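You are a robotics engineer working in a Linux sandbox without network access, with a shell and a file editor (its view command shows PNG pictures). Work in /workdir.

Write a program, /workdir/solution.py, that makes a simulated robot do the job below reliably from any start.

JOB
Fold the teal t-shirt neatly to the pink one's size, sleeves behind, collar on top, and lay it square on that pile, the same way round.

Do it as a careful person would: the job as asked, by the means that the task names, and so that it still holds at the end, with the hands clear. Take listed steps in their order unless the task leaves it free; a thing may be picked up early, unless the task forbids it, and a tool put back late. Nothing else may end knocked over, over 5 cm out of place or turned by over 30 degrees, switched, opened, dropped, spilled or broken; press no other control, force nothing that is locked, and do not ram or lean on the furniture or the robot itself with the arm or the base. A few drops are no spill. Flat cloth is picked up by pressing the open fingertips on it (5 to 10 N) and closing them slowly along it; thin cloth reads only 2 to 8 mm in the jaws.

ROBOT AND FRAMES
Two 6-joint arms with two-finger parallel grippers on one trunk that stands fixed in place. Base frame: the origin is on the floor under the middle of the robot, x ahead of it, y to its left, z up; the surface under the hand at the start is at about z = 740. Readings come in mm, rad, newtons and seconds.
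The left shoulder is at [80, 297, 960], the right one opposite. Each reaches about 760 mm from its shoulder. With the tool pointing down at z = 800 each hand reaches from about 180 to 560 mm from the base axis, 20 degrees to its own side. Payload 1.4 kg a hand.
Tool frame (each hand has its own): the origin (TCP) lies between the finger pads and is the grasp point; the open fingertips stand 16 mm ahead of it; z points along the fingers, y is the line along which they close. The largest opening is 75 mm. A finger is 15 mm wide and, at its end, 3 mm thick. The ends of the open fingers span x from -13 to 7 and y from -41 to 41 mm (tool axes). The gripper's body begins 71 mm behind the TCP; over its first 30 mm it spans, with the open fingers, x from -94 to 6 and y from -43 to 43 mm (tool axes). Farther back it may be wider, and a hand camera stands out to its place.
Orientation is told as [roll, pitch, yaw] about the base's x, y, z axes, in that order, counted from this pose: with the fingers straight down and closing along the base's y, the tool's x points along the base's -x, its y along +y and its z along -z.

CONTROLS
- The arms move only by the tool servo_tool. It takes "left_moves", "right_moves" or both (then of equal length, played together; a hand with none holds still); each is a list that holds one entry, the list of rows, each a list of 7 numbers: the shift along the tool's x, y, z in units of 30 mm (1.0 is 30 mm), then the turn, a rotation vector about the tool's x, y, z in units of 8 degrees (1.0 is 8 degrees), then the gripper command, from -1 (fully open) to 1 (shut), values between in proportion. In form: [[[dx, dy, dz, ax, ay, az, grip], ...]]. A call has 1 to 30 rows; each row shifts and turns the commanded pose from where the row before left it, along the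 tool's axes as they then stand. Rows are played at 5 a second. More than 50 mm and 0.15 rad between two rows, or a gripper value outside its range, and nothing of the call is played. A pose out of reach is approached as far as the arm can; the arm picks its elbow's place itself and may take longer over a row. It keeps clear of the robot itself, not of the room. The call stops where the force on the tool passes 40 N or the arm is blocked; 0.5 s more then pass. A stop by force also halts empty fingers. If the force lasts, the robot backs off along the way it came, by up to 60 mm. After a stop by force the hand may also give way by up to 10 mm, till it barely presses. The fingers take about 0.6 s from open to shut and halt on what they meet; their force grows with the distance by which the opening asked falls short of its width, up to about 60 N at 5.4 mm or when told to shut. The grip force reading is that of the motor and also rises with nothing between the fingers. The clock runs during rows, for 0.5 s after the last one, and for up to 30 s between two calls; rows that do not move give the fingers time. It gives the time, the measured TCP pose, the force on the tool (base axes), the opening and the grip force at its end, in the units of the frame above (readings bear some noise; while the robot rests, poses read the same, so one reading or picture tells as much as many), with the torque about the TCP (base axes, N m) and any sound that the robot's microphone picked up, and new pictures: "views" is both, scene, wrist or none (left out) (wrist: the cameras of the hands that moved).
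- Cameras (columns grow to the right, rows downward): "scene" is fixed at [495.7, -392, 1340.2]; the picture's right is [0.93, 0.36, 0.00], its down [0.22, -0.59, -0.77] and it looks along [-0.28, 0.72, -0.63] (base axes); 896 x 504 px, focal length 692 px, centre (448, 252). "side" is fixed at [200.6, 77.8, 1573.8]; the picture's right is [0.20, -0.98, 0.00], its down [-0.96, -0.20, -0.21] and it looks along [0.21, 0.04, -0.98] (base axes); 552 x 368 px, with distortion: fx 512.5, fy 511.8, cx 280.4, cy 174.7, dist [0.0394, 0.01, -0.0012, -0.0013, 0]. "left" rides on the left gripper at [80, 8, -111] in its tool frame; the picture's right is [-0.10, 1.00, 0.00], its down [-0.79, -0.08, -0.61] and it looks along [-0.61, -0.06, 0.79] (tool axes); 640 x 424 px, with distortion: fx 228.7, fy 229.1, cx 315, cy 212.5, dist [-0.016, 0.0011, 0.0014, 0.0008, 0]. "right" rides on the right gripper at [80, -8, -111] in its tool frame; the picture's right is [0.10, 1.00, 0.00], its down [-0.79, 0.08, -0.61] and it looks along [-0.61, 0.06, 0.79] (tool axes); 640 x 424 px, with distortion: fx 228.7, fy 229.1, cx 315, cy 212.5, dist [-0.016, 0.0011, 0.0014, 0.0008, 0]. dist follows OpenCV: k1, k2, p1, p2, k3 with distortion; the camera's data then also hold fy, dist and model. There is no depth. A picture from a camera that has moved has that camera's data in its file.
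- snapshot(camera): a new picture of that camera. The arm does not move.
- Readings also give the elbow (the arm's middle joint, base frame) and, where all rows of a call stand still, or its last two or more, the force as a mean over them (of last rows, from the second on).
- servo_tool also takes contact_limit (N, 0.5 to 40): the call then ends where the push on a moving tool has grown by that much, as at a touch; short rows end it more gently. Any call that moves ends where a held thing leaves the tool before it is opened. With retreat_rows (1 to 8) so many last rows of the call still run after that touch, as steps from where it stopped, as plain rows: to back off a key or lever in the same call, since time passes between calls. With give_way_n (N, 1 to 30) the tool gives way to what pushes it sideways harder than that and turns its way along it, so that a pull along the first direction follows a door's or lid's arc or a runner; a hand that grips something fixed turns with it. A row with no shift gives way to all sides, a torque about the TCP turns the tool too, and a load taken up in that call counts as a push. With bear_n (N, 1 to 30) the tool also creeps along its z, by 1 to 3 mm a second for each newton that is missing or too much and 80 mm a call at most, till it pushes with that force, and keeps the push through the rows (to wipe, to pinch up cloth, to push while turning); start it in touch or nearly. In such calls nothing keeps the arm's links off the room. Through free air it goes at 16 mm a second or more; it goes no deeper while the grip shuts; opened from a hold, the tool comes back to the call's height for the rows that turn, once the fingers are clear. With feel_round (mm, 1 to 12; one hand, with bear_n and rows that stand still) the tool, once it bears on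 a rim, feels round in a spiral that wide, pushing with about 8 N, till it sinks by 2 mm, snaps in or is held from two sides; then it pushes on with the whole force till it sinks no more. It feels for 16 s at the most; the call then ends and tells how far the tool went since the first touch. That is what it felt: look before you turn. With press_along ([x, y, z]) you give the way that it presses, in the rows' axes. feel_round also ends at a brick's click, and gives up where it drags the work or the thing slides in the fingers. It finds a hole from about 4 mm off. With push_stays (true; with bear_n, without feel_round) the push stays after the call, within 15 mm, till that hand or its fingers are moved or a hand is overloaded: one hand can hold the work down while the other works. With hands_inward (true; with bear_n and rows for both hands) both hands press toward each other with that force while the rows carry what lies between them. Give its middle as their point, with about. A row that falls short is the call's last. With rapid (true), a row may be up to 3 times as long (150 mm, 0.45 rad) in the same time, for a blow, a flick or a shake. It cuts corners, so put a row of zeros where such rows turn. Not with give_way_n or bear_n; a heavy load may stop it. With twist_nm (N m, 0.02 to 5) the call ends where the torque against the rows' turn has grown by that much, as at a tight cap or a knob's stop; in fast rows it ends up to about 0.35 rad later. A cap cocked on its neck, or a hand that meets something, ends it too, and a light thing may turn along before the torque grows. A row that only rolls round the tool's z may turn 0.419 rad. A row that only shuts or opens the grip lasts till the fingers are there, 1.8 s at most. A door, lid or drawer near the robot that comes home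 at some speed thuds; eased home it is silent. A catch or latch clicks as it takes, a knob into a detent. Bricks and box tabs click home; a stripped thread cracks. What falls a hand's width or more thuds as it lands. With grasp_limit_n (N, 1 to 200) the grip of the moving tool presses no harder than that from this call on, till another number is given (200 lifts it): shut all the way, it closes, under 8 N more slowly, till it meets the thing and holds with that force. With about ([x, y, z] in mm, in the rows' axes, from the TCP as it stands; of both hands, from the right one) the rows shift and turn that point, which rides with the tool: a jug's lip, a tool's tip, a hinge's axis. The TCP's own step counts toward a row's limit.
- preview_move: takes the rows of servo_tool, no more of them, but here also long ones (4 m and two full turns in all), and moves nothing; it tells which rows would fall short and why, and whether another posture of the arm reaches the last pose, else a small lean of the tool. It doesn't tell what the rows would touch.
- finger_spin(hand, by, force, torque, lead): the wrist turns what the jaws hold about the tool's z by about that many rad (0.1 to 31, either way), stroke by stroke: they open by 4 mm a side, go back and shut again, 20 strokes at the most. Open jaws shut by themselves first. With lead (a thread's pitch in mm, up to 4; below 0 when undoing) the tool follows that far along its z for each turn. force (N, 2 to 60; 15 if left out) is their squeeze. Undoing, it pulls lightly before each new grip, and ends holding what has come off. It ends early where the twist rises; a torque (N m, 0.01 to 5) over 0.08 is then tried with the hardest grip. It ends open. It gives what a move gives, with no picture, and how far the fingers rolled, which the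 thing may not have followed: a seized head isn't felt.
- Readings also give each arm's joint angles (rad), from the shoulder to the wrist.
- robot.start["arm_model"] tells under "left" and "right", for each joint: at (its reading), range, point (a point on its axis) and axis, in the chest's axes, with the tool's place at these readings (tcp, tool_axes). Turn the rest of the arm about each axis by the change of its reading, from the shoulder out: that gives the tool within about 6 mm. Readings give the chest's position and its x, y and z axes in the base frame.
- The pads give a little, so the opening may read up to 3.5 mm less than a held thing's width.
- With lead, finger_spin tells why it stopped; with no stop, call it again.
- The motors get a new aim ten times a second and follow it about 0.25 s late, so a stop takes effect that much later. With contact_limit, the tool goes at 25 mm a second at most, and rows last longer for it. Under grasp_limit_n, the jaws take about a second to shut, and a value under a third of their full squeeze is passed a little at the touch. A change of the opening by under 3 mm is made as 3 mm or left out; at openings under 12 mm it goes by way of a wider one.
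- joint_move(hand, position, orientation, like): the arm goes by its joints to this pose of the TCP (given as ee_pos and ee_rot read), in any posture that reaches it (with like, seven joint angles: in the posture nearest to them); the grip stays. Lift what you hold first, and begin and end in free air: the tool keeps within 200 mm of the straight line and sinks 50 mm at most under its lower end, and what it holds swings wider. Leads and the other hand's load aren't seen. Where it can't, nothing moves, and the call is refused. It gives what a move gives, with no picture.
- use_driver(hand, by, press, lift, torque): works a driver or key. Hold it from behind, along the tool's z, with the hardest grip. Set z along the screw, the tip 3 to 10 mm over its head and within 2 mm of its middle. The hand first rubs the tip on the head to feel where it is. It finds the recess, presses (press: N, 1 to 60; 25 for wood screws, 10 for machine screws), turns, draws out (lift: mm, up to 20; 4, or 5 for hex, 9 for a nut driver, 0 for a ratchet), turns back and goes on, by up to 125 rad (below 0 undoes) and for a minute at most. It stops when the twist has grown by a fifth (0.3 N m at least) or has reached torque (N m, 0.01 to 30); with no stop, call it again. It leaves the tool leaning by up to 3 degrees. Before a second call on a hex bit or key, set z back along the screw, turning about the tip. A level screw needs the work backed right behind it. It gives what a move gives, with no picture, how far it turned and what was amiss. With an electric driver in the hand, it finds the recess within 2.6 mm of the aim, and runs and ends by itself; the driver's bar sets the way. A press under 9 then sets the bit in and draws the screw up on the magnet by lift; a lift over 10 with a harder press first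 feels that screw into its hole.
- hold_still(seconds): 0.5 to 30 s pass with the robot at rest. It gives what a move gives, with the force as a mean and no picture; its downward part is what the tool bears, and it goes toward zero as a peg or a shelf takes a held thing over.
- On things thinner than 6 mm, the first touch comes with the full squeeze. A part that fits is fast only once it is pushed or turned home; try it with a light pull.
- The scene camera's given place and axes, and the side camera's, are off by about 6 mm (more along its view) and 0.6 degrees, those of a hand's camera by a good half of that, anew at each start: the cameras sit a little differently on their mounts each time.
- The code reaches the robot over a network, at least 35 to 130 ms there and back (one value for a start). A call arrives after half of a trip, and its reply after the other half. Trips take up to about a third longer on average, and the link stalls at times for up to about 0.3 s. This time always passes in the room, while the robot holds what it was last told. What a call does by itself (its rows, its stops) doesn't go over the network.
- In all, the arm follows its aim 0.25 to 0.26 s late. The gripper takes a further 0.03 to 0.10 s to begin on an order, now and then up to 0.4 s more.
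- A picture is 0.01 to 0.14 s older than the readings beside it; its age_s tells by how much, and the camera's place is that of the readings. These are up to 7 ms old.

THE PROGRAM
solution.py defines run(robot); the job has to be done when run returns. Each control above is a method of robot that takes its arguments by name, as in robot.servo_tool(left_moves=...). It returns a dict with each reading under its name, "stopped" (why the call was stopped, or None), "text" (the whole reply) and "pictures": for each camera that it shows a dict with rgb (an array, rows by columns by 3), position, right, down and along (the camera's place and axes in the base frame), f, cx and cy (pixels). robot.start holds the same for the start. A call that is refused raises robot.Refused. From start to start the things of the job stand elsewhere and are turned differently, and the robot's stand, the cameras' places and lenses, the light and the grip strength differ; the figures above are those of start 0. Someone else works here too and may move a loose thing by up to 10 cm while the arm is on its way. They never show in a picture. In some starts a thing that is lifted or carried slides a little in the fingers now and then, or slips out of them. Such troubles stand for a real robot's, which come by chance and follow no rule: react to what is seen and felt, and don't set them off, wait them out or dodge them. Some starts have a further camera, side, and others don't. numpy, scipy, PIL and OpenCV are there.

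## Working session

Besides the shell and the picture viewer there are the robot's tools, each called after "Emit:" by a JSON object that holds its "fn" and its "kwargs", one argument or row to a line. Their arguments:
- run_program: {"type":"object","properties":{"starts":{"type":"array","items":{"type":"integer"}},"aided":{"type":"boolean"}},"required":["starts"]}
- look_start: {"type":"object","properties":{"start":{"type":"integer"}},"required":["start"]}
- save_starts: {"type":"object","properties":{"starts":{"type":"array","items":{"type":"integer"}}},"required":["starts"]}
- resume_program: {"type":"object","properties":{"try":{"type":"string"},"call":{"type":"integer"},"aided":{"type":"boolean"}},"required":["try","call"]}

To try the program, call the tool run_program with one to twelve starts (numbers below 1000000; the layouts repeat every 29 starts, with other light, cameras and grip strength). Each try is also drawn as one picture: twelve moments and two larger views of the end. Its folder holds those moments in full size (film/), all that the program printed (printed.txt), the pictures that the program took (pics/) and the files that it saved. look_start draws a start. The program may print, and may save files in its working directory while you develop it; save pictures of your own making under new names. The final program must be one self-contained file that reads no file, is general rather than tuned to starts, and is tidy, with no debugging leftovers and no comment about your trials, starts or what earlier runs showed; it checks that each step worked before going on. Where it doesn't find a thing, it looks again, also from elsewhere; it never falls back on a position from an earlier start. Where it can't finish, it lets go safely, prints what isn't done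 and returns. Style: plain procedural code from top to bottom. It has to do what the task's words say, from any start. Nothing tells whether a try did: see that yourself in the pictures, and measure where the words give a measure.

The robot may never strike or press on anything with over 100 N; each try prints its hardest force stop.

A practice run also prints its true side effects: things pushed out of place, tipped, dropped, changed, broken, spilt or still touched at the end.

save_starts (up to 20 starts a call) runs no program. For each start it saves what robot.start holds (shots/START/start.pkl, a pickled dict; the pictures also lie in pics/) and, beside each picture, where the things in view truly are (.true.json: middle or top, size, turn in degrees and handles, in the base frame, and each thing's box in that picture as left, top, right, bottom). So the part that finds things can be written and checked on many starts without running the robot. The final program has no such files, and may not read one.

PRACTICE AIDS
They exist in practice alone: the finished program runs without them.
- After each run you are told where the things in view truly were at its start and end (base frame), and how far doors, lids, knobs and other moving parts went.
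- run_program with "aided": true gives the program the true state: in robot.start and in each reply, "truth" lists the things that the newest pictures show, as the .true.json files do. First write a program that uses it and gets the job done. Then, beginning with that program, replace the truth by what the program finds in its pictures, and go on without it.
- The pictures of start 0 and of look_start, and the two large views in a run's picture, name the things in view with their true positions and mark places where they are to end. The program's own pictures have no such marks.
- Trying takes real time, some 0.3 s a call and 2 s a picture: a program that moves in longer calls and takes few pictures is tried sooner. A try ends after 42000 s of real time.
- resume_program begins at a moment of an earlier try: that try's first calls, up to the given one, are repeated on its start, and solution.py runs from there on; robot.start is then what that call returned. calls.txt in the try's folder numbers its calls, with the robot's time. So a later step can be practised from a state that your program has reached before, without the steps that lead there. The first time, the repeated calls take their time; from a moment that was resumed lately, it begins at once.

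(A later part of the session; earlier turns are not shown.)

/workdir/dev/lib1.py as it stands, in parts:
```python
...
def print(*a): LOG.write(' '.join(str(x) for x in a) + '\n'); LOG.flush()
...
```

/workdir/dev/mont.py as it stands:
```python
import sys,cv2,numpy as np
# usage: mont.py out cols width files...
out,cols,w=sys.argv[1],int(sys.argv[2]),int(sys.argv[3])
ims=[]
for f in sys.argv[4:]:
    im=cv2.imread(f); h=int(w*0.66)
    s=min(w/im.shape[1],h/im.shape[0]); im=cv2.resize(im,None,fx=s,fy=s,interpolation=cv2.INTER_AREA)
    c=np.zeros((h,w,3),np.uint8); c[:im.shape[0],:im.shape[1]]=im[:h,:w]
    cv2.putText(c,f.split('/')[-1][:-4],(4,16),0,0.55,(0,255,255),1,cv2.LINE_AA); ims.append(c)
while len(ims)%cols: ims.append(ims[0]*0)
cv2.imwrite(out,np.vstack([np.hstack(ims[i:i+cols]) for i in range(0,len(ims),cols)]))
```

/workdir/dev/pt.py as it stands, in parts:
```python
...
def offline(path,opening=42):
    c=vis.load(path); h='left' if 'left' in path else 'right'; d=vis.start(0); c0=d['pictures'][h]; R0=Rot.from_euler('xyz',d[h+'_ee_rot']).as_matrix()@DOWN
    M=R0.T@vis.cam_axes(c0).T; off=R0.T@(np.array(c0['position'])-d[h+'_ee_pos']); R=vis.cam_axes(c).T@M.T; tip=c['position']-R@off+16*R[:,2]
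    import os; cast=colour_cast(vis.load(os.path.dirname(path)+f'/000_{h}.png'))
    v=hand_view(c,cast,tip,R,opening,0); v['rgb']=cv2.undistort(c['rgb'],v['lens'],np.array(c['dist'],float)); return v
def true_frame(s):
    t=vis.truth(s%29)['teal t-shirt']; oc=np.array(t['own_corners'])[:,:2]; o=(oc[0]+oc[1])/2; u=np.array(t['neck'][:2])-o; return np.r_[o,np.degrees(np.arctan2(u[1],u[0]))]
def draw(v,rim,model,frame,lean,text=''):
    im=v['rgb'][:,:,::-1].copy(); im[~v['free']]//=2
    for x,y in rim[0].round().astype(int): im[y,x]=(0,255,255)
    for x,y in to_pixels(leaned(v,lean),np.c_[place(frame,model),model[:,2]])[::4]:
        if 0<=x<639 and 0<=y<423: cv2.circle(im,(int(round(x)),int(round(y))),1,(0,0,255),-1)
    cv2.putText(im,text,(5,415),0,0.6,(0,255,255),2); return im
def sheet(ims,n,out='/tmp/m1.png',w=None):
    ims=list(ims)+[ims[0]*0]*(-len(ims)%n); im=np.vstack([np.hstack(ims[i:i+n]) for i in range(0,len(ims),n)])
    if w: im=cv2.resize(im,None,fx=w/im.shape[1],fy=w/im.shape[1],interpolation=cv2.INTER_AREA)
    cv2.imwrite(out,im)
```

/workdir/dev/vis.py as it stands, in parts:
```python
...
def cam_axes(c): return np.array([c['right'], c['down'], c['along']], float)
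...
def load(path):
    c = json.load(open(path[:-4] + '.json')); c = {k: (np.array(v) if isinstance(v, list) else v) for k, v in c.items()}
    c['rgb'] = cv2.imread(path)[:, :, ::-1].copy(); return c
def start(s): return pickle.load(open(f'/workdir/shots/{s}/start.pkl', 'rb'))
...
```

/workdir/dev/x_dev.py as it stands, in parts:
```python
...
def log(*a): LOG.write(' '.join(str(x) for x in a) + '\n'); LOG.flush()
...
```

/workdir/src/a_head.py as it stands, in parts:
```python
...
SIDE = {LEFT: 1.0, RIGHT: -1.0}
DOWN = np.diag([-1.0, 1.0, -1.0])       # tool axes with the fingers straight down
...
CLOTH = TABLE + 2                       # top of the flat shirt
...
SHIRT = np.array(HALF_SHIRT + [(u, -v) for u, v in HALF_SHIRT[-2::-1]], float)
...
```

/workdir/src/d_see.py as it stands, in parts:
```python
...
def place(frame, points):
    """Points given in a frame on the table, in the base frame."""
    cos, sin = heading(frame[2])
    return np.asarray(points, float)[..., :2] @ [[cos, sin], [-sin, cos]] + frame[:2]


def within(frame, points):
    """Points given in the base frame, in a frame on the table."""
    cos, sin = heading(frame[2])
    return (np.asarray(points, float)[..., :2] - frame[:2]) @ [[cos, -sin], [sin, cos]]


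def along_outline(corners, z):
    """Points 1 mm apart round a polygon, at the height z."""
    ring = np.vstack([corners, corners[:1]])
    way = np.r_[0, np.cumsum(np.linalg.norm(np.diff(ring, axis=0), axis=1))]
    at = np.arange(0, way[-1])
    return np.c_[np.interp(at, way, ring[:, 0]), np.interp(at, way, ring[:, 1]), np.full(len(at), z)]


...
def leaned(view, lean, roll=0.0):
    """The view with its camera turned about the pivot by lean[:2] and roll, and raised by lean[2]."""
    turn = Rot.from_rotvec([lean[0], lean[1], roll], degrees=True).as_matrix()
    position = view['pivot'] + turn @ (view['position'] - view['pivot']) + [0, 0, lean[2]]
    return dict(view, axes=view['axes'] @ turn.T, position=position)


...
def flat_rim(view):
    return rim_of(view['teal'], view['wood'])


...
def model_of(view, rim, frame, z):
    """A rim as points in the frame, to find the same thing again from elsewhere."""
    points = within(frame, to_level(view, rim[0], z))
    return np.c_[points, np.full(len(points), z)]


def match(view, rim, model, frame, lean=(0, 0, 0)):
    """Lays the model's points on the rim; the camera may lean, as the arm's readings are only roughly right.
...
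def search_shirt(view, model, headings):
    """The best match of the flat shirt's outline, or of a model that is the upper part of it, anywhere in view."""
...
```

View /tmp/m1.png

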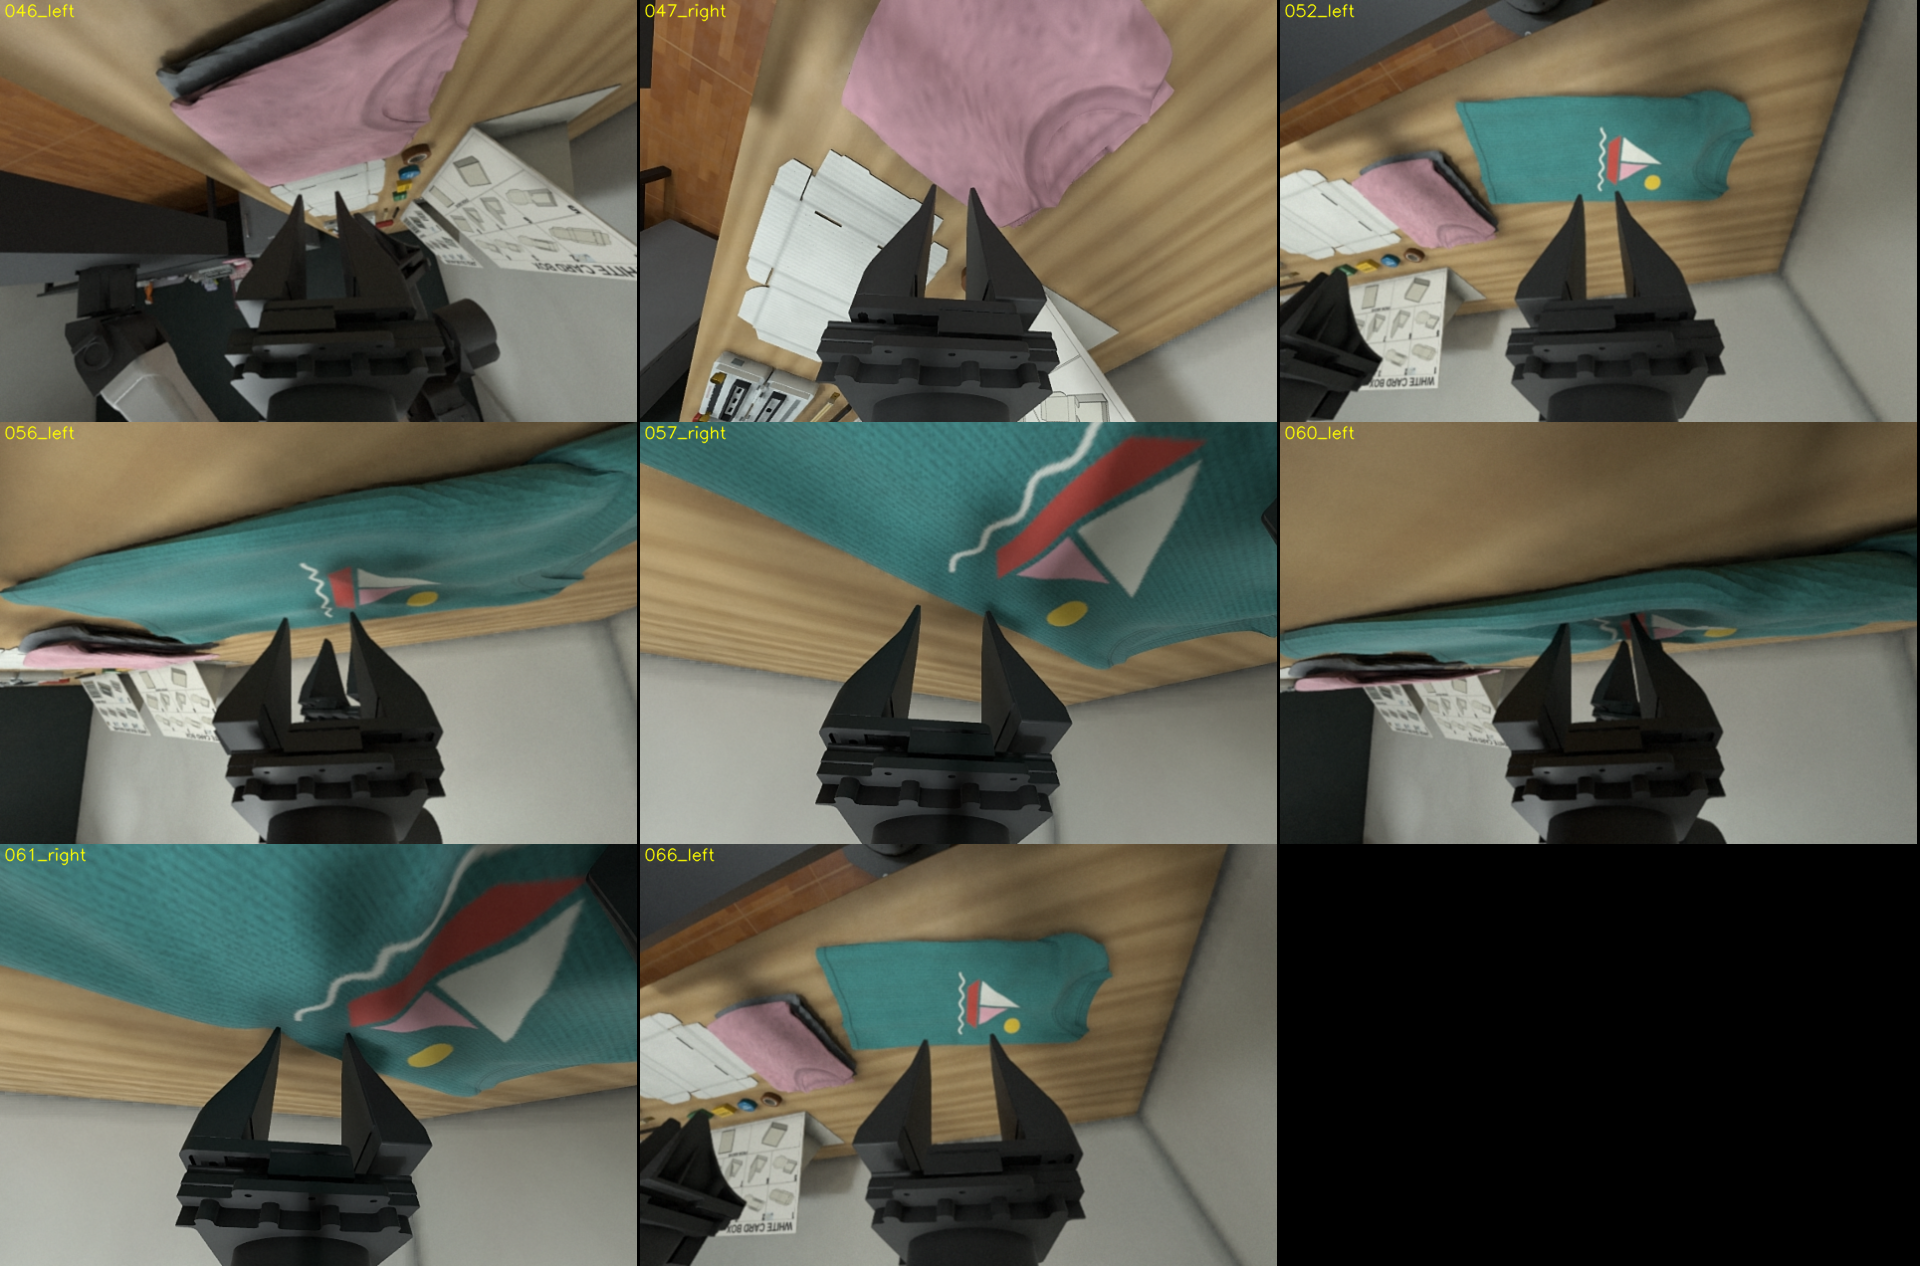

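```bash
cd /workdir; for s in 12 16 25 13 19 21 5 8 3 28 26 15; do echo $s $(grep "match take_hem" runs/010_start$s/log.txt | sed 's/.*moved//' | tr '\n' ' ') $(grep "measure measure_pile" runs/010_start$s/log.txt | tail -1| sed 's/.*measure \[/[/' | cut -c1-30) $(grep -c "measure measure_pile" runs/010_start$s/log.txt) $(grep "take_hem/pinch/set_f" runs/010_start$s/log.txt | sed 's/.* w /w /'); done
cat > /tmp/t.py <<'EOF'
exec(open('/workdir/dev/pt.py').read())
import re
ims=[]
outline=along_outline(SHIRT,CLOTH); u,v=outline[:,:2].T
TIPP=np.array([500,-57.])
for s in (12,16,25,13,19,21,5,8,3,28,26,15):
    d=f'/workdir/runs/010_start{s}'; L=open(d+'/log.txt').read()
    pics=sorted(glob.glob(d+'/pics/*_left.png'))[2:4]
    V=offline(pics[0],22); t0=time.time()
    top,lean,met=search_shirt(V,outline[(u>380)&(v>-58)],range(-21,43,7))
    wing=outline[(u>283)&(v<-56)&((u>330)|(v<-215))]
    fits=[]
    for a in (0,-10,-20,-30):
        f=np.r_[place(top,TIPP)-place(np.r_[0,0,top[2]+a],TIPP),top[2]+a]
        fits.append(match(V,flat_rim(V),wing,f,lean))
    fr,le,m2=max(fits,key=lambda f:f[2])
    ims.append(draw(V,flat_rim(V),wing,fr,le,f'{s} {m2:.2f}'))
    model=model_of(leaned(V,le),flat_rim(V),fr,CLOTH); model=model[model[:,0]>300]
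    W=offline(pics[1],42); f2,l2,m3=match(W,flat_rim(W),model,fr,le*[1,1,0])
    f3,l3,m4=match(W,flat_rim(W),wing,fr,le*[1,1,0])
    ims.append(draw(W,flat_rim(W),model,f2,l2,f'{s} {m3:.2f}'))
    P=(445,-108)
    print(s,'top %.2f'%met,top[2].round(),'wing',(fr[2]-top[2]).round(),'%.2f'%m2,le,'hinge',place(fr,TIPP)-place(top,TIPP),'spot',place(fr,P),'close',place(f2,P)-place(fr,P),l2,'%.2f'%m3,'| wing only',place(f3,P)-place(fr,P),l3,'%.2f'%m4)
sheet([i[:230] for i in ims],4,w=1900)
EOF
python3 /tmp/t.py
```

```text
12 [ 0. -2.6 -0.1] lean [-0.3 -4.1 -4.1] met 1.00 879 [ 1.9 -0.7 -0.2] lean [-0.8 -4.3 -3.6] met 0.91 743 [ 305.3 -310.6 0.8] len 236 1 w 3.6 22.5
16 [-3.8 3.5 0.9] lean [ 2.7 0.4 -1.8] met 1.00 971 [ 0.4 2.4 -0.2] lean [ 2.6 0.5 -1.6] met 1.00 842 [ 313.3 -322.1 2.3] len 238 2 w 2.9 59.6
25 [-4. 2.1 0.7] lean [ 3.2 -0.1 -1.3] met 1.00 983 [ 0.8 2.6 -0.1] lean [ 3.2 -0.1 -0.5] met 1.00 889 [ 441.4 -340.6 -5.9] len 238 1 w 3.1 51.9
13 [-11.4 5.9 0.2] lean [-3.5 1.6 1.1] met 0.99 831 [-0.4 3.3 -0.2] lean [-3.5 1.3 1.2] met 1.00 729 [ 502.4 -288.8 6.6] len 239 1 w 2.2 24.2
19 [-4.6 3.1 -0.1] lean [-2.3 -1.1 -8.7] met 1.00 804 [ 0.1 2. -0.1] lean [-2.2 -1.3 -8.5] met 1.00 765 [ 330.7 -277.4 -8.2] len 238 1 w 3.1 51.8
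21 [-7.3 1.4 0.2] lean [-1.9 1.3 3.7] met 1.00 879 [-0.3 2. 0.1] lean [-1.8 1.2 4.5] met 0.95 750 [ 404.1 -343.9 13. ] len 241 1 w 3.5 35.9
5 [-3.7 -0.7 -0.3] lean [-1.3 -1.3 0.2] met 1.00 944 [-0. 1.5 -0.2] lean [-1.4 -1.4 -0.1] met 0.99 828 [ 337.3 -328. -9.4] len 239 1 w 3.4 36.1
8 [-5.4 1.4 -0.3] lean [-3.3 -1.7 -5.4] met 0.99 819 [ 0.2 3. -0.1] lean [-3.2 -1.8 -5. ] met 0.98 773 [ 402. -272.3 -0.3] len 236 1 w 2.6 55.6
3 [-8.5 7.6 0.2] lean [-3.4 0.8 -6.3] met 1.00 866 [ 0.1 0.5 -0.1] lean [-3.5 0.7 -7.3] met 1.00 823 [-0.7 1.4 0.1] lean [-3.6 0.5 -6.6] met 1.00 810 [ 387.9 -296.9 -8.2] len 240 1 w 4.0 19.5
28 [-6.4 13.6 0.3] lean [ -3.6 -5.1 -23.4] met 0.58 707 [ 1.2 1.5 -0.1] lean [ -3.2 -6. -24.7] met 0.60 767 [-3. -5.4 -0. ] lean [ -4.5 0.9 -14.5] met 1.00 680 [-28.1 -11.1 0.3] lean [-1. 1. 7.9] met 0.91 865 [-0.8 0.5 0. ] lean [ 2.8 1.6 14.1] met 0.99 782 [-2.8 -0.5 0. ] lean [-1.9 3.4 -5.2] met 1.00 750 [-2.2 11.8 0.3] lean [ -2.5 -5.4 -22.7] met 0.59 722 [-0.6 -6.7 -0.1] lean [ -4.6 1.5 -10.9] met 1.00 690 [ 455.9 -271.7 0.4] len 236 1 w 0.0 18.7 w 21.8 0.1 w 2.0 33.6
26 [-7.6 0.2 0.3] lean [-0.1 0. 5.6] met 1.00 1028 [-1.3 2.8 -0. ] lean [-0. -0. 5.8] met 1.00 838 [ 364.5 -342.6 14.3] len 239 1 w 3.5 18.4
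15 [ 3.2 -1.5 -0. ] lean [ 2.9 -2. -6.6] met 1.00 1077 [ 1. 0.5 -0. ] lean [ 3. -2. -6.8] met 1.00 949 [ 362.6 -296.8 -5.3] len 238 1 w 3.0 56.4
12 top 1.00 13.0 wing -17.0 0.99 [1.5 0.8 1.6] hinge [ 3.5 -6.7] spot [556.2 -45.5] close [ 0.3 -1.9] [ 0.9  0.7 -3.3] 0.68 | wing only [3.1 2.9] [ 1.1 -0.1 -3.1] 0.83
16 top 1.00 11.0 wing -16.0 0.99 [ 2.6  1.9 -1.7] hinge [-4.  -3.6] spot [567.  -57.1] close [ 5.9 -4.2] [ 2.3  1.6 -5.9] 0.52 | wing only [ 4.5 -2.3] [ 2.5  1.5 -6.8] 0.91
25 top 1.00 14.0 wing -18.0 0.99 [0.3 2.4 1.1] hinge [-3.8 -4.1] spot [567.5 -52.2] close [11.9 -6.2] [ 0.5  2.  -4.9] 0.54 | wing only [10.6 -5.7] [ 0.6  1.5 -5.7] 0.88
13 top 0.99 29.0 wing -7.0 0.99 [ 0.3  1.7 -1.4] hinge [-5.   4.3] spot [556.5  30.1] close [  2.5 -23.5] [-2.5 -1.5 -4.5] 0.94 | wing only [  6.3 -12.6] [0.9 2.3 0.8] 1.00
19 top 1.00 18.0 wing -18.0 1.00 [ 2.6  2.1 -1.9] hinge [ -6.7 -10.8] spot [582.3 -57.6] close [-0.7 -2.9] [  2.8   2.  -10.6] 0.57 | wing only [ 1.4 -1.7] [  3.4   1.9 -10. ] 0.93
21 top 1.00 16.0 wing -20.0 0.99 [-0.8  2.6  3.5] hinge [  1.2 -18.1] spot [565.7 -57.6] close [ 7.5 -5.1] [-0.6  2.2 -5. ] 0.49 | wing only [10.5 -6.4] [-0.5  1.8 -3.3] 0.93
5 top 1.00 13.0 wing -17.0 1.00 [-0.1  1.7  2.1] hinge [ -0.2 -15. ] spot [557.2 -54. ] close [2.6 9.1] [-1.1  1.3 -6.5] 0.66 | wing only [10.3 -0.9] [-0.9  0.9 -0.1] 0.97
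8 top 1.00 30.0 wing -19.0 0.98 [-2.8  0.5  3. ] hinge [  6.2 -10.5] spot [553.4  36.2] close [13.2  3.9] [-1.  -0.6 -0.7] 0.99 | wing only [13.7 -1.1] [-2.4 -0.3  0.2] 1.00
3 top 1.00 41.0 wing -23.0 1.00 [1.2 2.7 1. ] hinge [  5.6 -23.6] spot [610.8   5.5] close [-7.3 -2.5] [ 0.6  0.7 -5.6] 0.54 | wing only [-6.7  1.7] [ 2.1  2.4 -4. ] 0.96
28 top 0.97 5.0 wing -6.0 0.00 [-1.5  0.8  0.2] hinge [-7.5 -9.1] spot [672.7  46.3] close [-67.6 -27.7] [ 2.3 -1.7  8. ] 0.48 | wing only [-115.8   71.2] [3.6 0.2 0.7] 0.51
26 top 1.00 15.0 wing -15.0 0.99 [0.1 2.1 1.6] hinge [-1.2 -5.1] spot [560.8 -41.3] close [ 2.9 -5.2] [ 0.5  2.2 -2. ] 0.69 | wing only [ 8.3 -6.3] [0.4 1.3 0.3] 0.84
15 top 1.00 35.0 wing -22.0 1.00 [ 0.2  1.8 -1. ] hinge [ 4.4 -8.2] spot [552.1  31.5] close [ 2.4 -2.4] [ 0.8  3.1 -0.7] 0.95 | wing only [-0.3 -0.9] [ 0.5  1.  -3.6] 0.90
```

View /tmp/m1.png

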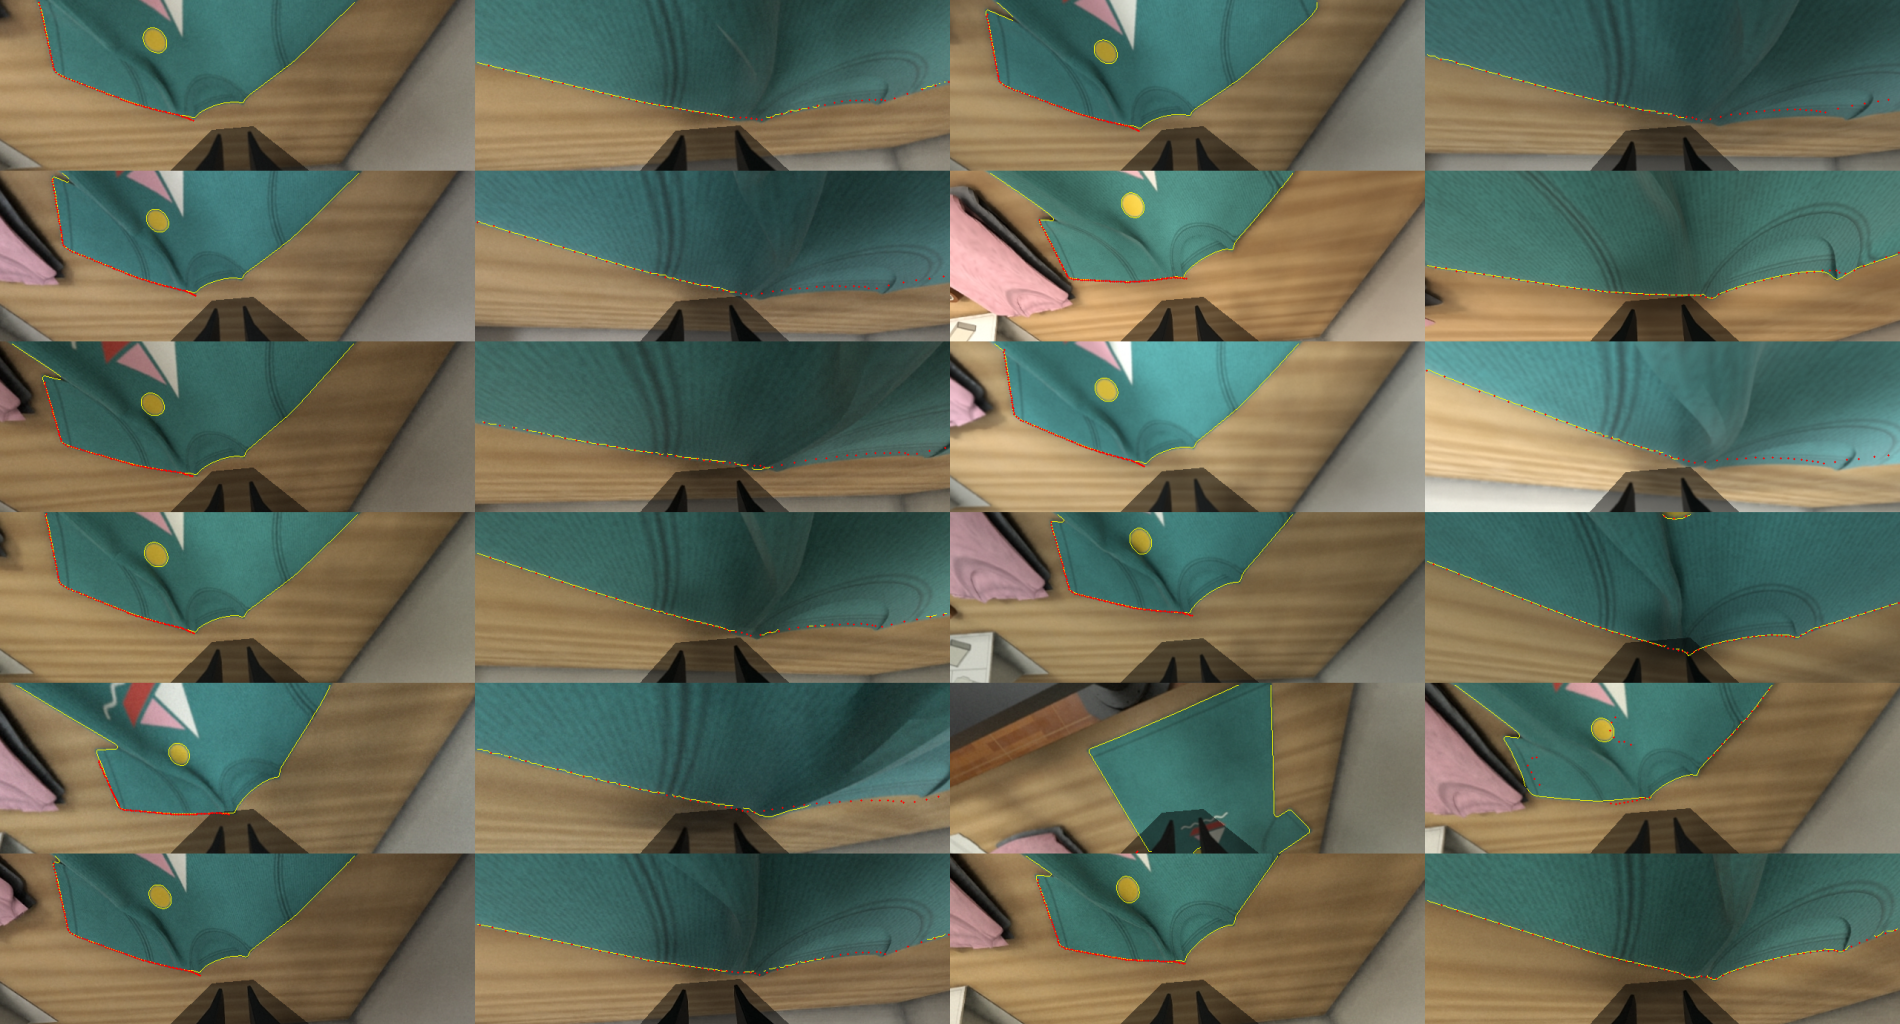

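```bash
cd /workdir; for s in 12 16 25 13 19 21 5 8 3 28 26 15; do echo "== $s"; grep "pinch/bear" runs/010_start$s/log.txt | cut -c5-130 | head -8; done; grep -h "A2 press\|C press" runs/009_start*/log.txt | cut -c1-100
```

```text
== 12
take_hem/pinch/bear        t=14.1 r [222.2 -24.5 748.4] [ 0. 12.  5.] F [-1. -1.  6.] w 42.3 0.3 
take_hem/pinch/bear        t=23.9 r [220.9 -20.  748.3] [ 1. 13.  5.] F [-1. -1.  8.] w 3.6 22.5 
== 16
take_hem/pinch/bear        t=14.4 r [250.7  11.  745. ] [ 0. 12.  6.] F [ 0. -0.  6.] w 41.4 0.3 
take_hem/pinch/bear        t=19.5 r [249.3  12.3 744. ] [-0. 14.  5.] F [-1. -3.  8.] w 2.9 60.1 
== 25
take_hem/pinch/bear        t=13.9 r [291.   41.1 746.2] [ 0. 12.  2.] F [-0. -2.  5.] w 41.6 0.1 
take_hem/pinch/bear        t=18.6 r [290.3  43.7 744.9] [ 0. 13.  1.] F [-2. -3.  8.] w 3.1 52.1 
== 13
take_hem/pinch/bear        t=14.3 r [245.9  94.7 746.3] [ 0. 12.  6.] F [-1. -2.  5.] w 42.0 0.0 
take_hem/pinch/bear        t=23.6 r [245.  103.1 744.7] [ 1. 13.  6.] F [-1. -2.  7.] w 2.2 23.8 
take_shoulder/pinch/bear   t=37.5 l [565.5  -1.4 747.7] [ -2. -31.  17.] F [-1.  1.  4.] w 41.5 0.2 
take_shoulder/pinch/bear   t=49.0 l [561.2  -7.5 748.5] [ -2. -33.  17.] F [-0.  0.  2.] w 41.5 0.1 
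take_shoulder/pinch/bear   t=58.8 l [563.4   2.4 747.2] [ -2. -28.  14.] F [ 2. -1.  5.] w 41.7 0.1 
take_shoulder/pinch/bear   t=61.9 l [567.8   3.1 746.2] [ -4. -31.  16.] F [-4.  3.  8.] w 2.9 53.5 
== 19
take_hem/pinch/bear        t=13.2 r [216.7  -5.8 747.5] [ 0. 12.  5.] F [-1. -2.  5.] w 42.3 0.1 
take_hem/pinch/bear        t=23.0 r [215.3  -0.  746.3] [ 1. 14.  5.] F [-1. -2.  9.] w 3.1 52.2 
== 21
take_hem/pinch/bear        t=13.1 r [221.3  -1.2 744.8] [ 0. 12.  5.] F [-1. -3.  6.] w 41.3 0.1 
take_hem/pinch/bear        t=17.7 r [220.4   4.7 743.7] [ 1. 13.  5.] F [-1. -1.  8.] w 3.5 35.9 
== 5
take_hem/pinch/bear        t=13.9 r [219.   -5.4 746. ] [ 0. 12.  5.] F [ 0. -2.  6.] w 42.2 0.0 
take_hem/pinch/bear        t=17.4 r [217.7   1.  745.2] [ 1. 13.  5.] F [-2. -1.  8.] w 3.4 36.7 
== 8
take_hem/pinch/bear        t=14.6 r [275.9 110.3 749.4] [ 0. 12.  4.] F [-1. -3.  4.] w 42.3 0.0 
take_hem/pinch/bear        t=18.1 r [274.7 115.9 747.3] [ 1. 13.  5.] F [-4. -7.  8.] w 2.6 56.1 
take_shoulder/pinch/bear   t=33.5 l [582.7  48.1 743.2] [ -2. -26.  20.] F [-1.  0.  4.] w 41.5 0.5 
take_shoulder/pinch/bear   t=36.8 l [582.2  49.  740.9] [ -3. -28.  21.] F [-7.  4.  7.] w 3.2 40.1 
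take_middle/pinch/bear     t=78.6 l [366.6 130.4 738.8] [  0. -40. -26.] F [-2.  1.  6.] w 42.0 0.0 
take_middle/pinch/bear     t=78.6 r [490.1 118.  751.1] [  3. -30.  15.] F [-4. -4.  6.] w 41.8 0.4 
take_middle/pinch/bear     t=93.5 l [367.5 128.1 739.1] [ -0. -40. -25.] F [-0.  0.  4.] w 42.0 0.0 
take_middle/pinch/bear     t=93.5 r [491.2 118.1 751.3] [  3. -30.  16.] F [0. 1. 6.] w 41.8 0.3 
== 3
take_hem/pinch/bear        t=14.6 r [220.4  94.8 750.1] [ 1. 12.  8.] F [-1. -2.  4.] w 41.4 0.1 
take_hem/pinch/bear        t=24.6 r [217.2 104.5 748.1] [ 2. 13.  8.] F [-2. -4.  8.] w 4.0 20.0 
== 28
take_hem/pinch/bear        t=14.7 r [256.4 101.  751.8] [-0. 12.  5.] F [-4. -6.  2.] w 42.4 0.1 
take_hem/pinch/bear        t=23.7 r [256.9 110.1 747.1] [ 2. 13.  5.] F [-1. -1.  8.] w 0.0 17.8 
take_hem/pinch/bear        t=38.7 r [254.   95.7 750.8] [-0. 12.  6.] F [-2. -2.  2.] w 42.0 0.1 
take_hem/pinch/bear        t=42.4 r [253.3 102.9 747.5] [ 1. 13.  6.] F [-2. -3.  7.] w 2.0 33.3 
take_shoulder/pinch/bear   t=56.5 l [588.4 -20.  751. ] [ -3. -42.  20.] F [ 2. -2.  4.] w 42.2 0.0 
take_shoulder/pinch/bear   t=68.1 l [587.3 -29.8 751.2] [ -4. -43.  19.] F [ 3. -3.  5.] w 42.2 0.1 
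take_shoulder/pinch/bear   t=78.0 l [586.2 -22.1 751.7] [ -2. -41.  18.] F [ 1. -2.  4.] w 42.2 0.0 
take_shoulder/pinch/bear   t=89.5 l [592.  -39.3 752.6] [ -6. -44.  21.] F [ 4. -3.  2.] w 42.4 0.0 
== 26
take_hem/pinch/bear        t=13.4 r [223.5  -6.8 746. ] [ 0. 12.  5.] F [-0. -2.  6.] w 42.1 0.1 
take_hem/pinch/bear        t=21.4 r [222.2  -2.9 745.8] [ 1. 13.  4.] F [-0. -1.  8.] w 3.5 17.6 
take_shoulder/pinch/bear   t=57.9 l [592.5 -50.9 750.3] [ -2. -43.   8.] F [-7.  5.  6.] w 41.7 0.4 
== 15
take_hem/pinch/bear        t=14.8 r [223.7  71.6 748.4] [-0. 12.  6.] F [-1. -2.  5.] w 42.6 0.6 
take_hem/pinch/bear        t=19.6 r [222.6  74.5 748. ] [ 0. 14.  6.] F [-1. -2.  8.] w 3.0 56.1 
take_shoulder/pinch/bear   t=34.2 l [588.3  39.3 750.1] [ -2. -36.  24.] F [ 1. -2.  4.] w 41.8 0.3 
take_shoulder/pinch/bear   t=37.2 l [590.   41.6 750.6] [ -5. -39.  27.] F [0. 0. 7.] w 0.8 1.1 
  9 A2 press  t=17.9 l [571.9 -38.9 748.5] [ -1. -31.  -5.] F [-0.  0.  3.] w 42.0 0.2 
 23 C press   t=51.2 l [331.3 135.7 748. ] [  0. -30. -40.] F [-1.  0.  7.] w 41.7 0.1 
 23 C press   t=51.2 r [479.  111.3 745.2] [  0. -29.  20.] F [-2. -2.  3.] w 42.0 0.2 
  9 A2 press  t=17.4 l [571.4 -35.4 754.7] [  0. -32.  -5.] F [-1.  2.  6.] w 41.8 0.1 
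 23 C press   t=49.3 l [351.9 146.4 751.9] [  0. -29. -38.] F [-2.  2.  8.] w 41.8 0.1 
 23 C press   t=49.3 r [519.9 118.6 751.2] [  6. -35.   2.] F [-2. -2.  3.] w 42.3 0.1 
  9 A2 press  t=17.5 l [575.1 -41.8 753.9] [ -1. -33.  -4.] F [-3.  3.  5.] w 42.0 0.4 
 23 C press   t=50.0 l [347.3 144.4 750.5] [  1. -29. -60.] F [-2.  1.  6.] w 42.3 0.1 
 23 C press   t=50.0 r [517.6 131.9 755.7] [ -1. -35.  51.] F [-3. -3.  3.] w 42.3 0.0 
  9 A2 press  t=22.7 l [582.2 -37.6 753.1] [ -1. -34.  -6.] F [-4.  2.  5.] w 42.1 0.1 
 23 C press   t=56.4 l [355.1 168.1 750.2] [  1. -29. -40.] F [-1. -0.  7.] w 41.6 0.1 
 23 C press   t=56.4 r [527.2 137.6 749.5] [  5. -37.  12.] F [-4. -5.  4.] w 42.1 0.5 
  9 A2 press  t=22.1 l [569.5 -50.5 749.7] [ -1. -33.  -6.] F [-0.  0.  4.] w 42.1 0.0 
 23 C press   t=54.9 l [347.7 153.4 748.1] [  0. -29. -38.] F [-1.  1.  6.] w 42.1 0.0 
 23 C press   t=54.9 r [510.7 117.1 752.4] [  4. -32.   3.] F [-7. -7.  3.] w 42.1 0.1 
  9 A2 press  t=18.4 l [566.  -41.7 748.9] [ -0. -30.  -7.] F [-4.  4.  5.] w 42.2 0.5 
 23 C press   t=51.4 l [335.5 133.5 750.3] [  1. -31. -40.] F [-3.  2.  8.] w 42.2 0.0 
 23 C press   t=51.4 r [503.2 144.6 749.5] [  2. -32.  29.] F [0. 2. 3.] w 42.2 0.6 
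  9 A2 press  t=19.0 l [557.2  15.7 742.8] [  0. -22.   5.] F [-2.  2.  4.] w 42.0 0.4 
 23 C press   t=51.2 l [343.  115.6 740.4] [  0. -29. -40.] F [-1.  1.  5.] w 42.3 0.2 
 23 C press   t=51.2 r [517.5  65.7 750.8] [  1. -29.  12.] F [-1. -0.  3.] w 42.0 0.0 
```

```bash
cd /workdir; head -42 runs/010_start28/log.txt | cut -c1-150; cd runs/010_start28/pics; python3 /workdir/dev/mont.py /tmp/m1.png 3 640 $(ls *right.png | sort | sed -n '5,10p')
```

```text
VAR {'GRIP': 60, 'STRETCH': -2}
  1 find_shirt                 t=1.5 l [305.4 151.3 999.5] [ -1.  -1. -12.] F [-3.  2. -1.] w 22.4 0.1 
  1 find_shirt                 t=1.5 r [ 280.6 -100.3  998.7] [ 4. -1.  8.] F [3. 4. 3.] w 22.4 0.1 
    search find_shirt/search_shirt [234.  171.8   0.3] lean [2.6 0.3 5.2] met 1.00
    search find_shirt/search_shirt [210.6 183.    3.3] lean [-2.6  2.6 -7.7] met 1.00
    match find_shirt/true_heading frame [222.3 167.6  -0.2] moved [-11.7  -4.2  -0.5] lean [-0.6  0.   3.9] met 1.00 858
    match find_shirt frame [233.9 173.   -0.2] moved [-0.1  1.2 -0. ] lean [2.7 0.3 5.4] met 1.00 778
    match find_shirt frame [228.4 186.8  -0.2] moved [17.8  3.8  0. ] lean [-2.4  2.7 -8.9] met 1.00 736
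  4 measure_pile/spot_pile/overvie t=4.5 r [ 279.9 -100.4  999.1] [ 3. -1.  8.] F [-1. -1. -1.] w 22.4 0.1 
  6 measure_pile/beside_pile   t=6.1 r [ 363.1  -56.7 1007.5] [10. -6. -4.] F [-3. -2. -1.] w 22.4 0.0 
    match measure_pile frame [227.1 186.2  -0. ] moved [-1.3 -0.6  0.2] lean [-1.8  3.4 -9.2] met 1.00 710
    measure measure_pile/measure [ 455.9 -271.7    0.4] len 236 [198. 202. 204. 208. 208. 210. 212. 214. 214.]
  8 take_hem                   t=7.8 l [417.9 257.2 933.3] [  0. -10.  -0.] F [-1. -0. -0.] w 22.4 0.1 
  9 take_hem/pinch             t=10.0 r [267.5  85.1 780.7] [ 0. 12.  5.] F [-4. -6.  1.] w 42.4 0.0 
    match take_hem/pinch/sight frame [221.9 200.4   0.1] moved [-6.4 13.6  0.3] lean [ -3.6  -5.1 -23.4] met 0.58 707
 11 take_hem/pinch             t=11.1 r [258.   99.2 797.3] [ 0. 12.  5.] F [-2. -3.  0.] w 42.4 0.0 
    match take_hem/pinch/sight frame [223.2 201.9   0.1] moved [ 1.2  1.5 -0.1] lean [ -3.2  -6.  -24.7] met 0.60 767
 13 take_hem/pinch             t=12.4 r [256.7  99.6 776.3] [-0. 12.  5.] F [-3. -4.  0.] w 42.4 0.1 
 14 take_hem/pinch/bear        t=14.7 r [256.4 101.  751.8] [-0. 12.  5.] F [-4. -6.  2.] w 42.4 0.1 
    match take_hem/pinch/sight frame [220.1 196.5   0. ] moved [-3.  -5.4 -0. ] lean [ -4.5   0.9 -14.5] met 1.00 680
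 16 take_hem/pinch/bear        t=23.7 r [256.9 110.1 747.1] [ 2. 13.  5.] F [-1. -1.  8.] w 0.0 17.8 
 17 take_hem/pinch/set_fingers t=24.6 r [256.9 110.1 747.1] [ 2. 13.  5.] F [-1. -1.  8.] w 0.0 18.7 
 18 take_hem/pinch/set_fingers t=25.8 r [255.3 107.8 747.3] [ 1. 14.  5.] F [-1. -2.  9.] w 21.8 0.1 
 19 take_hem/pinch/shift       t=27.4 r [255.2 103.6 805.4] [-1. 12.  5.] F [ 0.  0. -1.] w 22.0 0.1 
 20 take_hem/find_shirt        t=29.6 l [306.9 152.8 994.4] [  0.  -1. -12.] F [ 3. -1.  1.] w 22.4 0.0 
 20 take_hem/find_shirt        t=29.6 r [ 277.5  -97.1 1001.3] [ 4. -1.  8.] F [2. 1. 1.] w 22.0 0.1 
    search take_hem/find_shirt/search_shi [225.8 162.5   0.8] lean [ 2.6  1.4 13.6] met 1.00
    search take_hem/find_shirt/search_shi [222.4 185.8   0.6] lean [-1.9  3.4 -4.6] met 1.00
    match take_hem/find_shirt/true_headi frame [197.7 151.4   1.1] moved [-28.1 -11.1   0.3] lean [-1.   1.   7.9] met 0.91 865
    match take_hem/find_shirt frame [225.1 163.    1.1] moved [-0.8  0.5  0. ] lean [ 2.8  1.6 14.1] met 0.99 782
    match take_hem/find_shirt frame [219.6 185.2   1.1] moved [-2.8 -0.5  0. ] lean [-1.9  3.4 -5.2] met 1.00 750
 23 take_hem                   t=33.2 l [416.9 257.1 933.1] [ -0. -10.  -0.] F [-2. -1. -1.] w 22.4 0.0 
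 24 take_hem/pinch             t=35.4 r [259.7  83.8 782.5] [ 0. 11.  6.] F [-3. -3.  1.] w 42.0 0.1 
    match take_hem/pinch/sight frame [217.4 197.    1.4] moved [-2.2 11.8  0.3] lean [ -2.5  -5.4 -22.7] met 0.59 722
 26 take_hem/pinch             t=36.5 r [254.2  95.5 772.4] [ 0. 12.  6.] F [-4. -6.  2.] w 42.0 0.0 
 27 take_hem/pinch/bear        t=38.7 r [254.   95.7 750.8] [-0. 12.  6.] F [-2. -2.  2.] w 42.0 0.1 
    match take_hem/pinch/sight frame [216.8 190.4   1.3] moved [-0.6 -6.7 -0.1] lean [ -4.6   1.5 -10.9] met 1.00 690
 29 take_hem/pinch/bear        t=42.4 r [253.3 102.9 747.5] [ 1. 13.  6.] F [-2. -3.  7.] w 2.0 33.3 
 30 take_hem/pinch/set_fingers t=43.4 r [253.4 102.8 747.6] [ 1. 13.  6.] F [-1. -3.  6.] w 2.0 33.6 
 31 take_hem/shift             t=44.7 r [253.9  96.9 780.6] [-0. 12.  6.] F [ 2.  3. -2.] w 2.0 33.9 
 32 take_hem                   t=47.5 r [238.3 -97.7 914.2] [-1. -1. 30.] F [3. 3. 0.] w 2.0 33.3 
 33 take_shoulder              t=49.1 l [482.7  98.7 959.1] [ -1. -13.   0.] F [-8.  4. -4.] w 22.4 0.1 
```

View /tmp/m1.png

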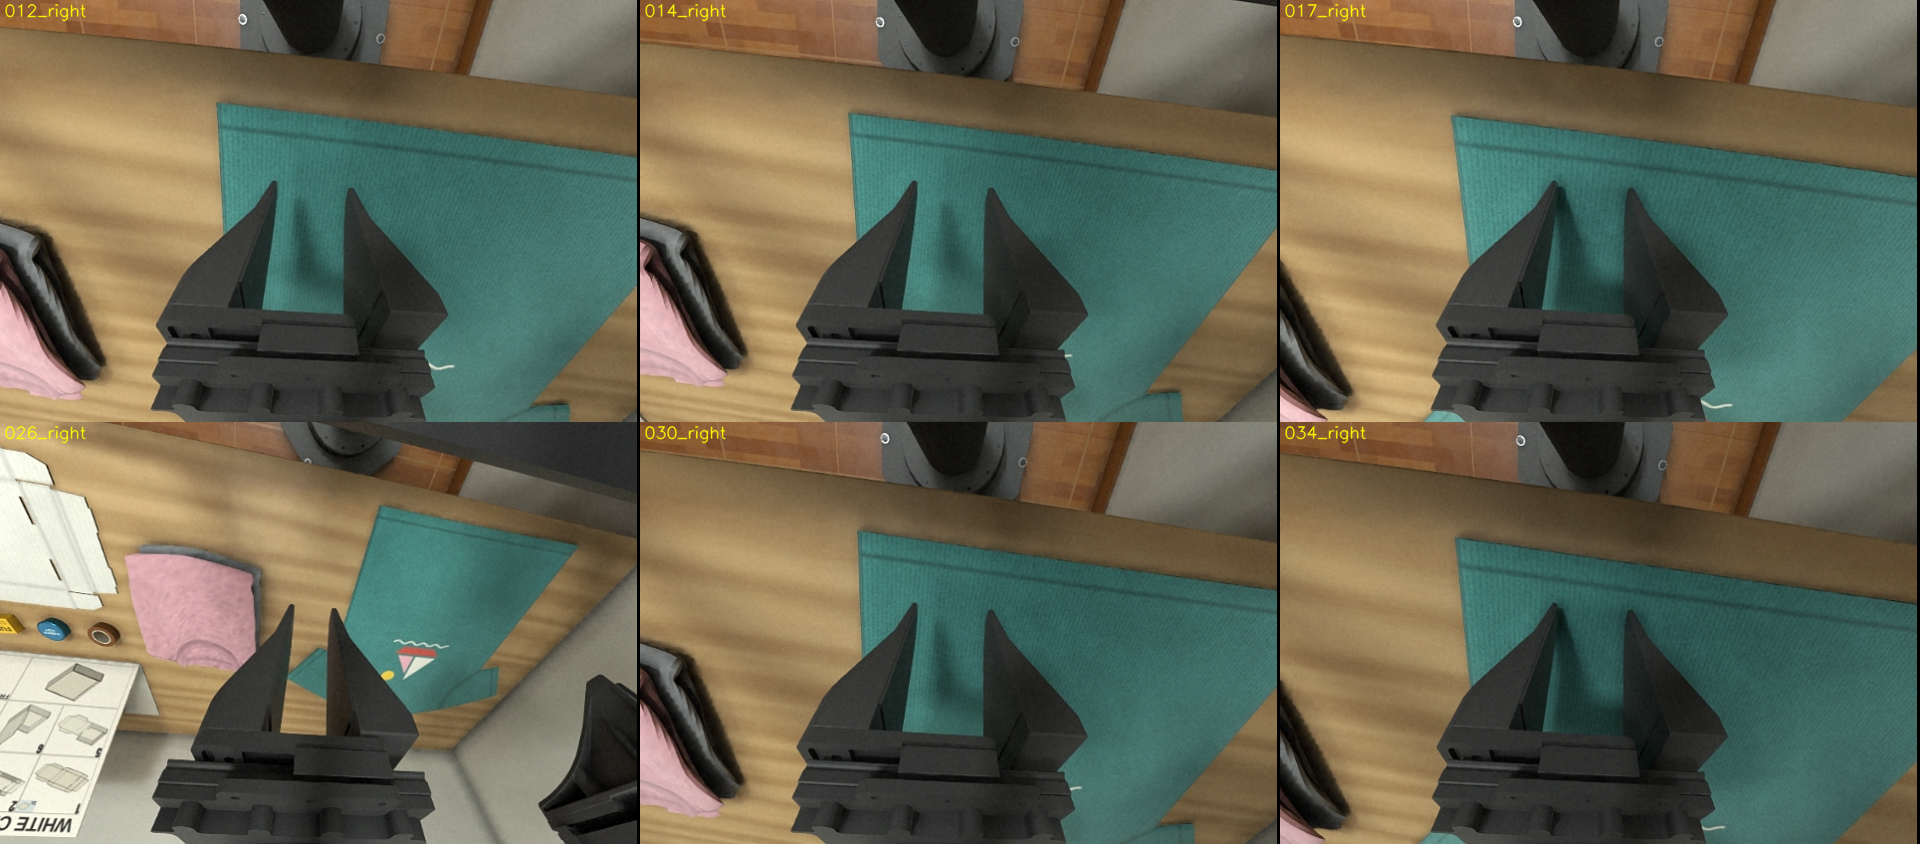

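```bash
cd /workdir; ls runs/009_start13/pics | head -12; grep -c view runs/009_start*/log.txt runs/008_start*/log.txt | grep -v ":0"; cat > /tmp/sv.py <<'EOF'
exec(open('/workdir/dev/pt.py').read())
import re,os
model=along_outline(SHIRT,CLOTH); D=[]
d0=vis.start(0)
for s in (13,15,18,28,3):
    d=f'/workdir/runs/009_start{s}'; T=true_frame(s)
    for h in HANDS:
        c0=d0['pictures'][h]; R0=Rot.from_euler('xyz',d0[h+'_ee_rot']).as_matrix()@DOWN; M=R0.T@vis.cam_axes(c0).T
        for p in sorted(glob.glob(d+f'/pics/*_{h}.png'))[:17]:
            v=offline(p,75); R=v['axes'].T@M.T
            f,l,m=match(v,flat_rim(v),model,T)
            if m<0.9: f,l,m=match(v,flat_rim(v),model,f,l)
            if m>0.9: D.append((s,h,v['pivot'],R,f,l,T,len(flat_rim(v)[0])))
pickle.dump(D,open('/tmp/sv.pkl','wb')); print(len(D))
EOF
python3 /tmp/sv.py
```

```text
000_left.json
000_left.png
000_right.json
000_right.png
000_scene.json
000_scene.png
000_side.json
000_side.png
001_left.json
001_left.png
001_right.json
001_right.png
runs/009_start13/log.txt:32
runs/009_start15/log.txt:32
runs/009_start18/log.txt:32
runs/009_start28/log.txt:32
runs/009_start3/log.txt:32
147
```

```bash
cd /workdir; cat > /tmp/sv2.py <<'EOF'
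exec(open('/workdir/dev/pt.py').read())
D=pickle.load(open('/tmp/sv.pkl','rb'))
def joint_axes(h,tip,R):
    x,z=R[:,0],R[:,2]; w=tip-182*z-44*x-[60,300*SIDE[h],960]; e=np.r_[w[:2],0]/np.hypot(*w[:2]); a=np.array([-e[1],e[0],0]); b=np.cross(z,a); b/=np.linalg.norm(b)
    return e,a,b,z
rows={}
for s,h,tip,R,f,l,T,n in D:
    E=np.array([l[0],l[1],T[2]-f[2]]); off=np.r_[place(T,within(f,tip[:2]))-tip[:2],l[2]]  # true tip - read tip
    rows.setdefault((s,h),[]).append((tip,R,E,off))
def fit(design,key):
    res=[]; co=[]
    for (s,h),r in rows.items():
        A=np.vstack([design(h,t,R) for t,R,E,o in r]); y=np.concatenate([x[key] for x in r]); c=np.linalg.lstsq(A,y,rcond=None)[0]; res.append((y-A@c).reshape(-1,3)); co.append(c)
    return np.sqrt((np.vstack(res)**2).mean(0)),np.array(co)
np.set_printoptions(precision=2)
print('rot raw',np.sqrt(np.mean([x[2]**2 for r in rows.values() for x in r],0)))
print('base',fit(lambda h,t,R:np.eye(3),2)[0]); print('tool',fit(lambda h,t,R:R,2)[0])
r=fit(lambda h,t,R:np.array(joint_axes(h,t,R)[1:]).T,2); print('joint',r[0]); print(r[1])
r=fit(lambda h,t,R:np.array([*joint_axes(h,t,R)[1:],[0,0,1]]).T,2); print('joint+base',r[0])
print('pos raw',np.sqrt(np.mean([x[3]**2 for r in rows.values() for x in r],0)))
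print('base',fit(lambda h,t,R:np.eye(3),3)[0]); print('tool',fit(lambda h,t,R:R,3)[0])
r=fit(lambda h,t,R:np.array([*joint_axes(h,t,R)[:2],[0,0,1]]).T,3); print('radial',r[0]); print(r[1])
def full(h,t,R):
    e,a,b,z=joint_axes(h,t,R); return np.array([e,a,[0,0,1],np.cross(a,z),np.cross(b,z),np.cross(z,R[:,0])]).T
print('full',fit(full,3)[0])
EOF
python3 /tmp/sv2.py
```

```text
rot raw [1.22 2.8  2.68]
base [0.56 0.56 0.39]
tool [1.45 1.27 0.41]
joint [0.33 0.32 0.36]
[[-0.91 -0.95  3.41]
 [ 2.67  0.21  4.34]
 [ 0.99 -0.77  3.29]
 [-2.89 -0.36 -4.09]
 [-0.64 -0.2   1.  ]
 [ 0.58 -0.26  1.19]
 [ 1.6   1.96  1.09]
 [ 3.24 -0.1   3.91]
 [ 5.5  -0.67  1.13]
 [ 2.64 -0.1   0.95]]
joint+base [0.32 0.26 0.35]
pos raw [4.28 7.39 4.73]
base [2.95 2.86 2.59]
tool [3.75 3.06 1.94]
radial [2.81 2.78 2.59]
[[ -2.84  -0.13   4.77]
 [-11.39  -9.61  -1.66]
 [ -0.78   1.19  -2.7 ]
 [  7.25   3.85   0.03]
 [  1.47   1.44  -1.45]
 [ -1.12  -1.57  -1.41]
 [ -3.03   2.79   3.03]
 [ -3.65  -3.09 -11.36]
 [ -7.72   6.13  -1.58]
 [ -4.21  -9.27  -4.21]]
full [2.43 2.7  1.39]
```

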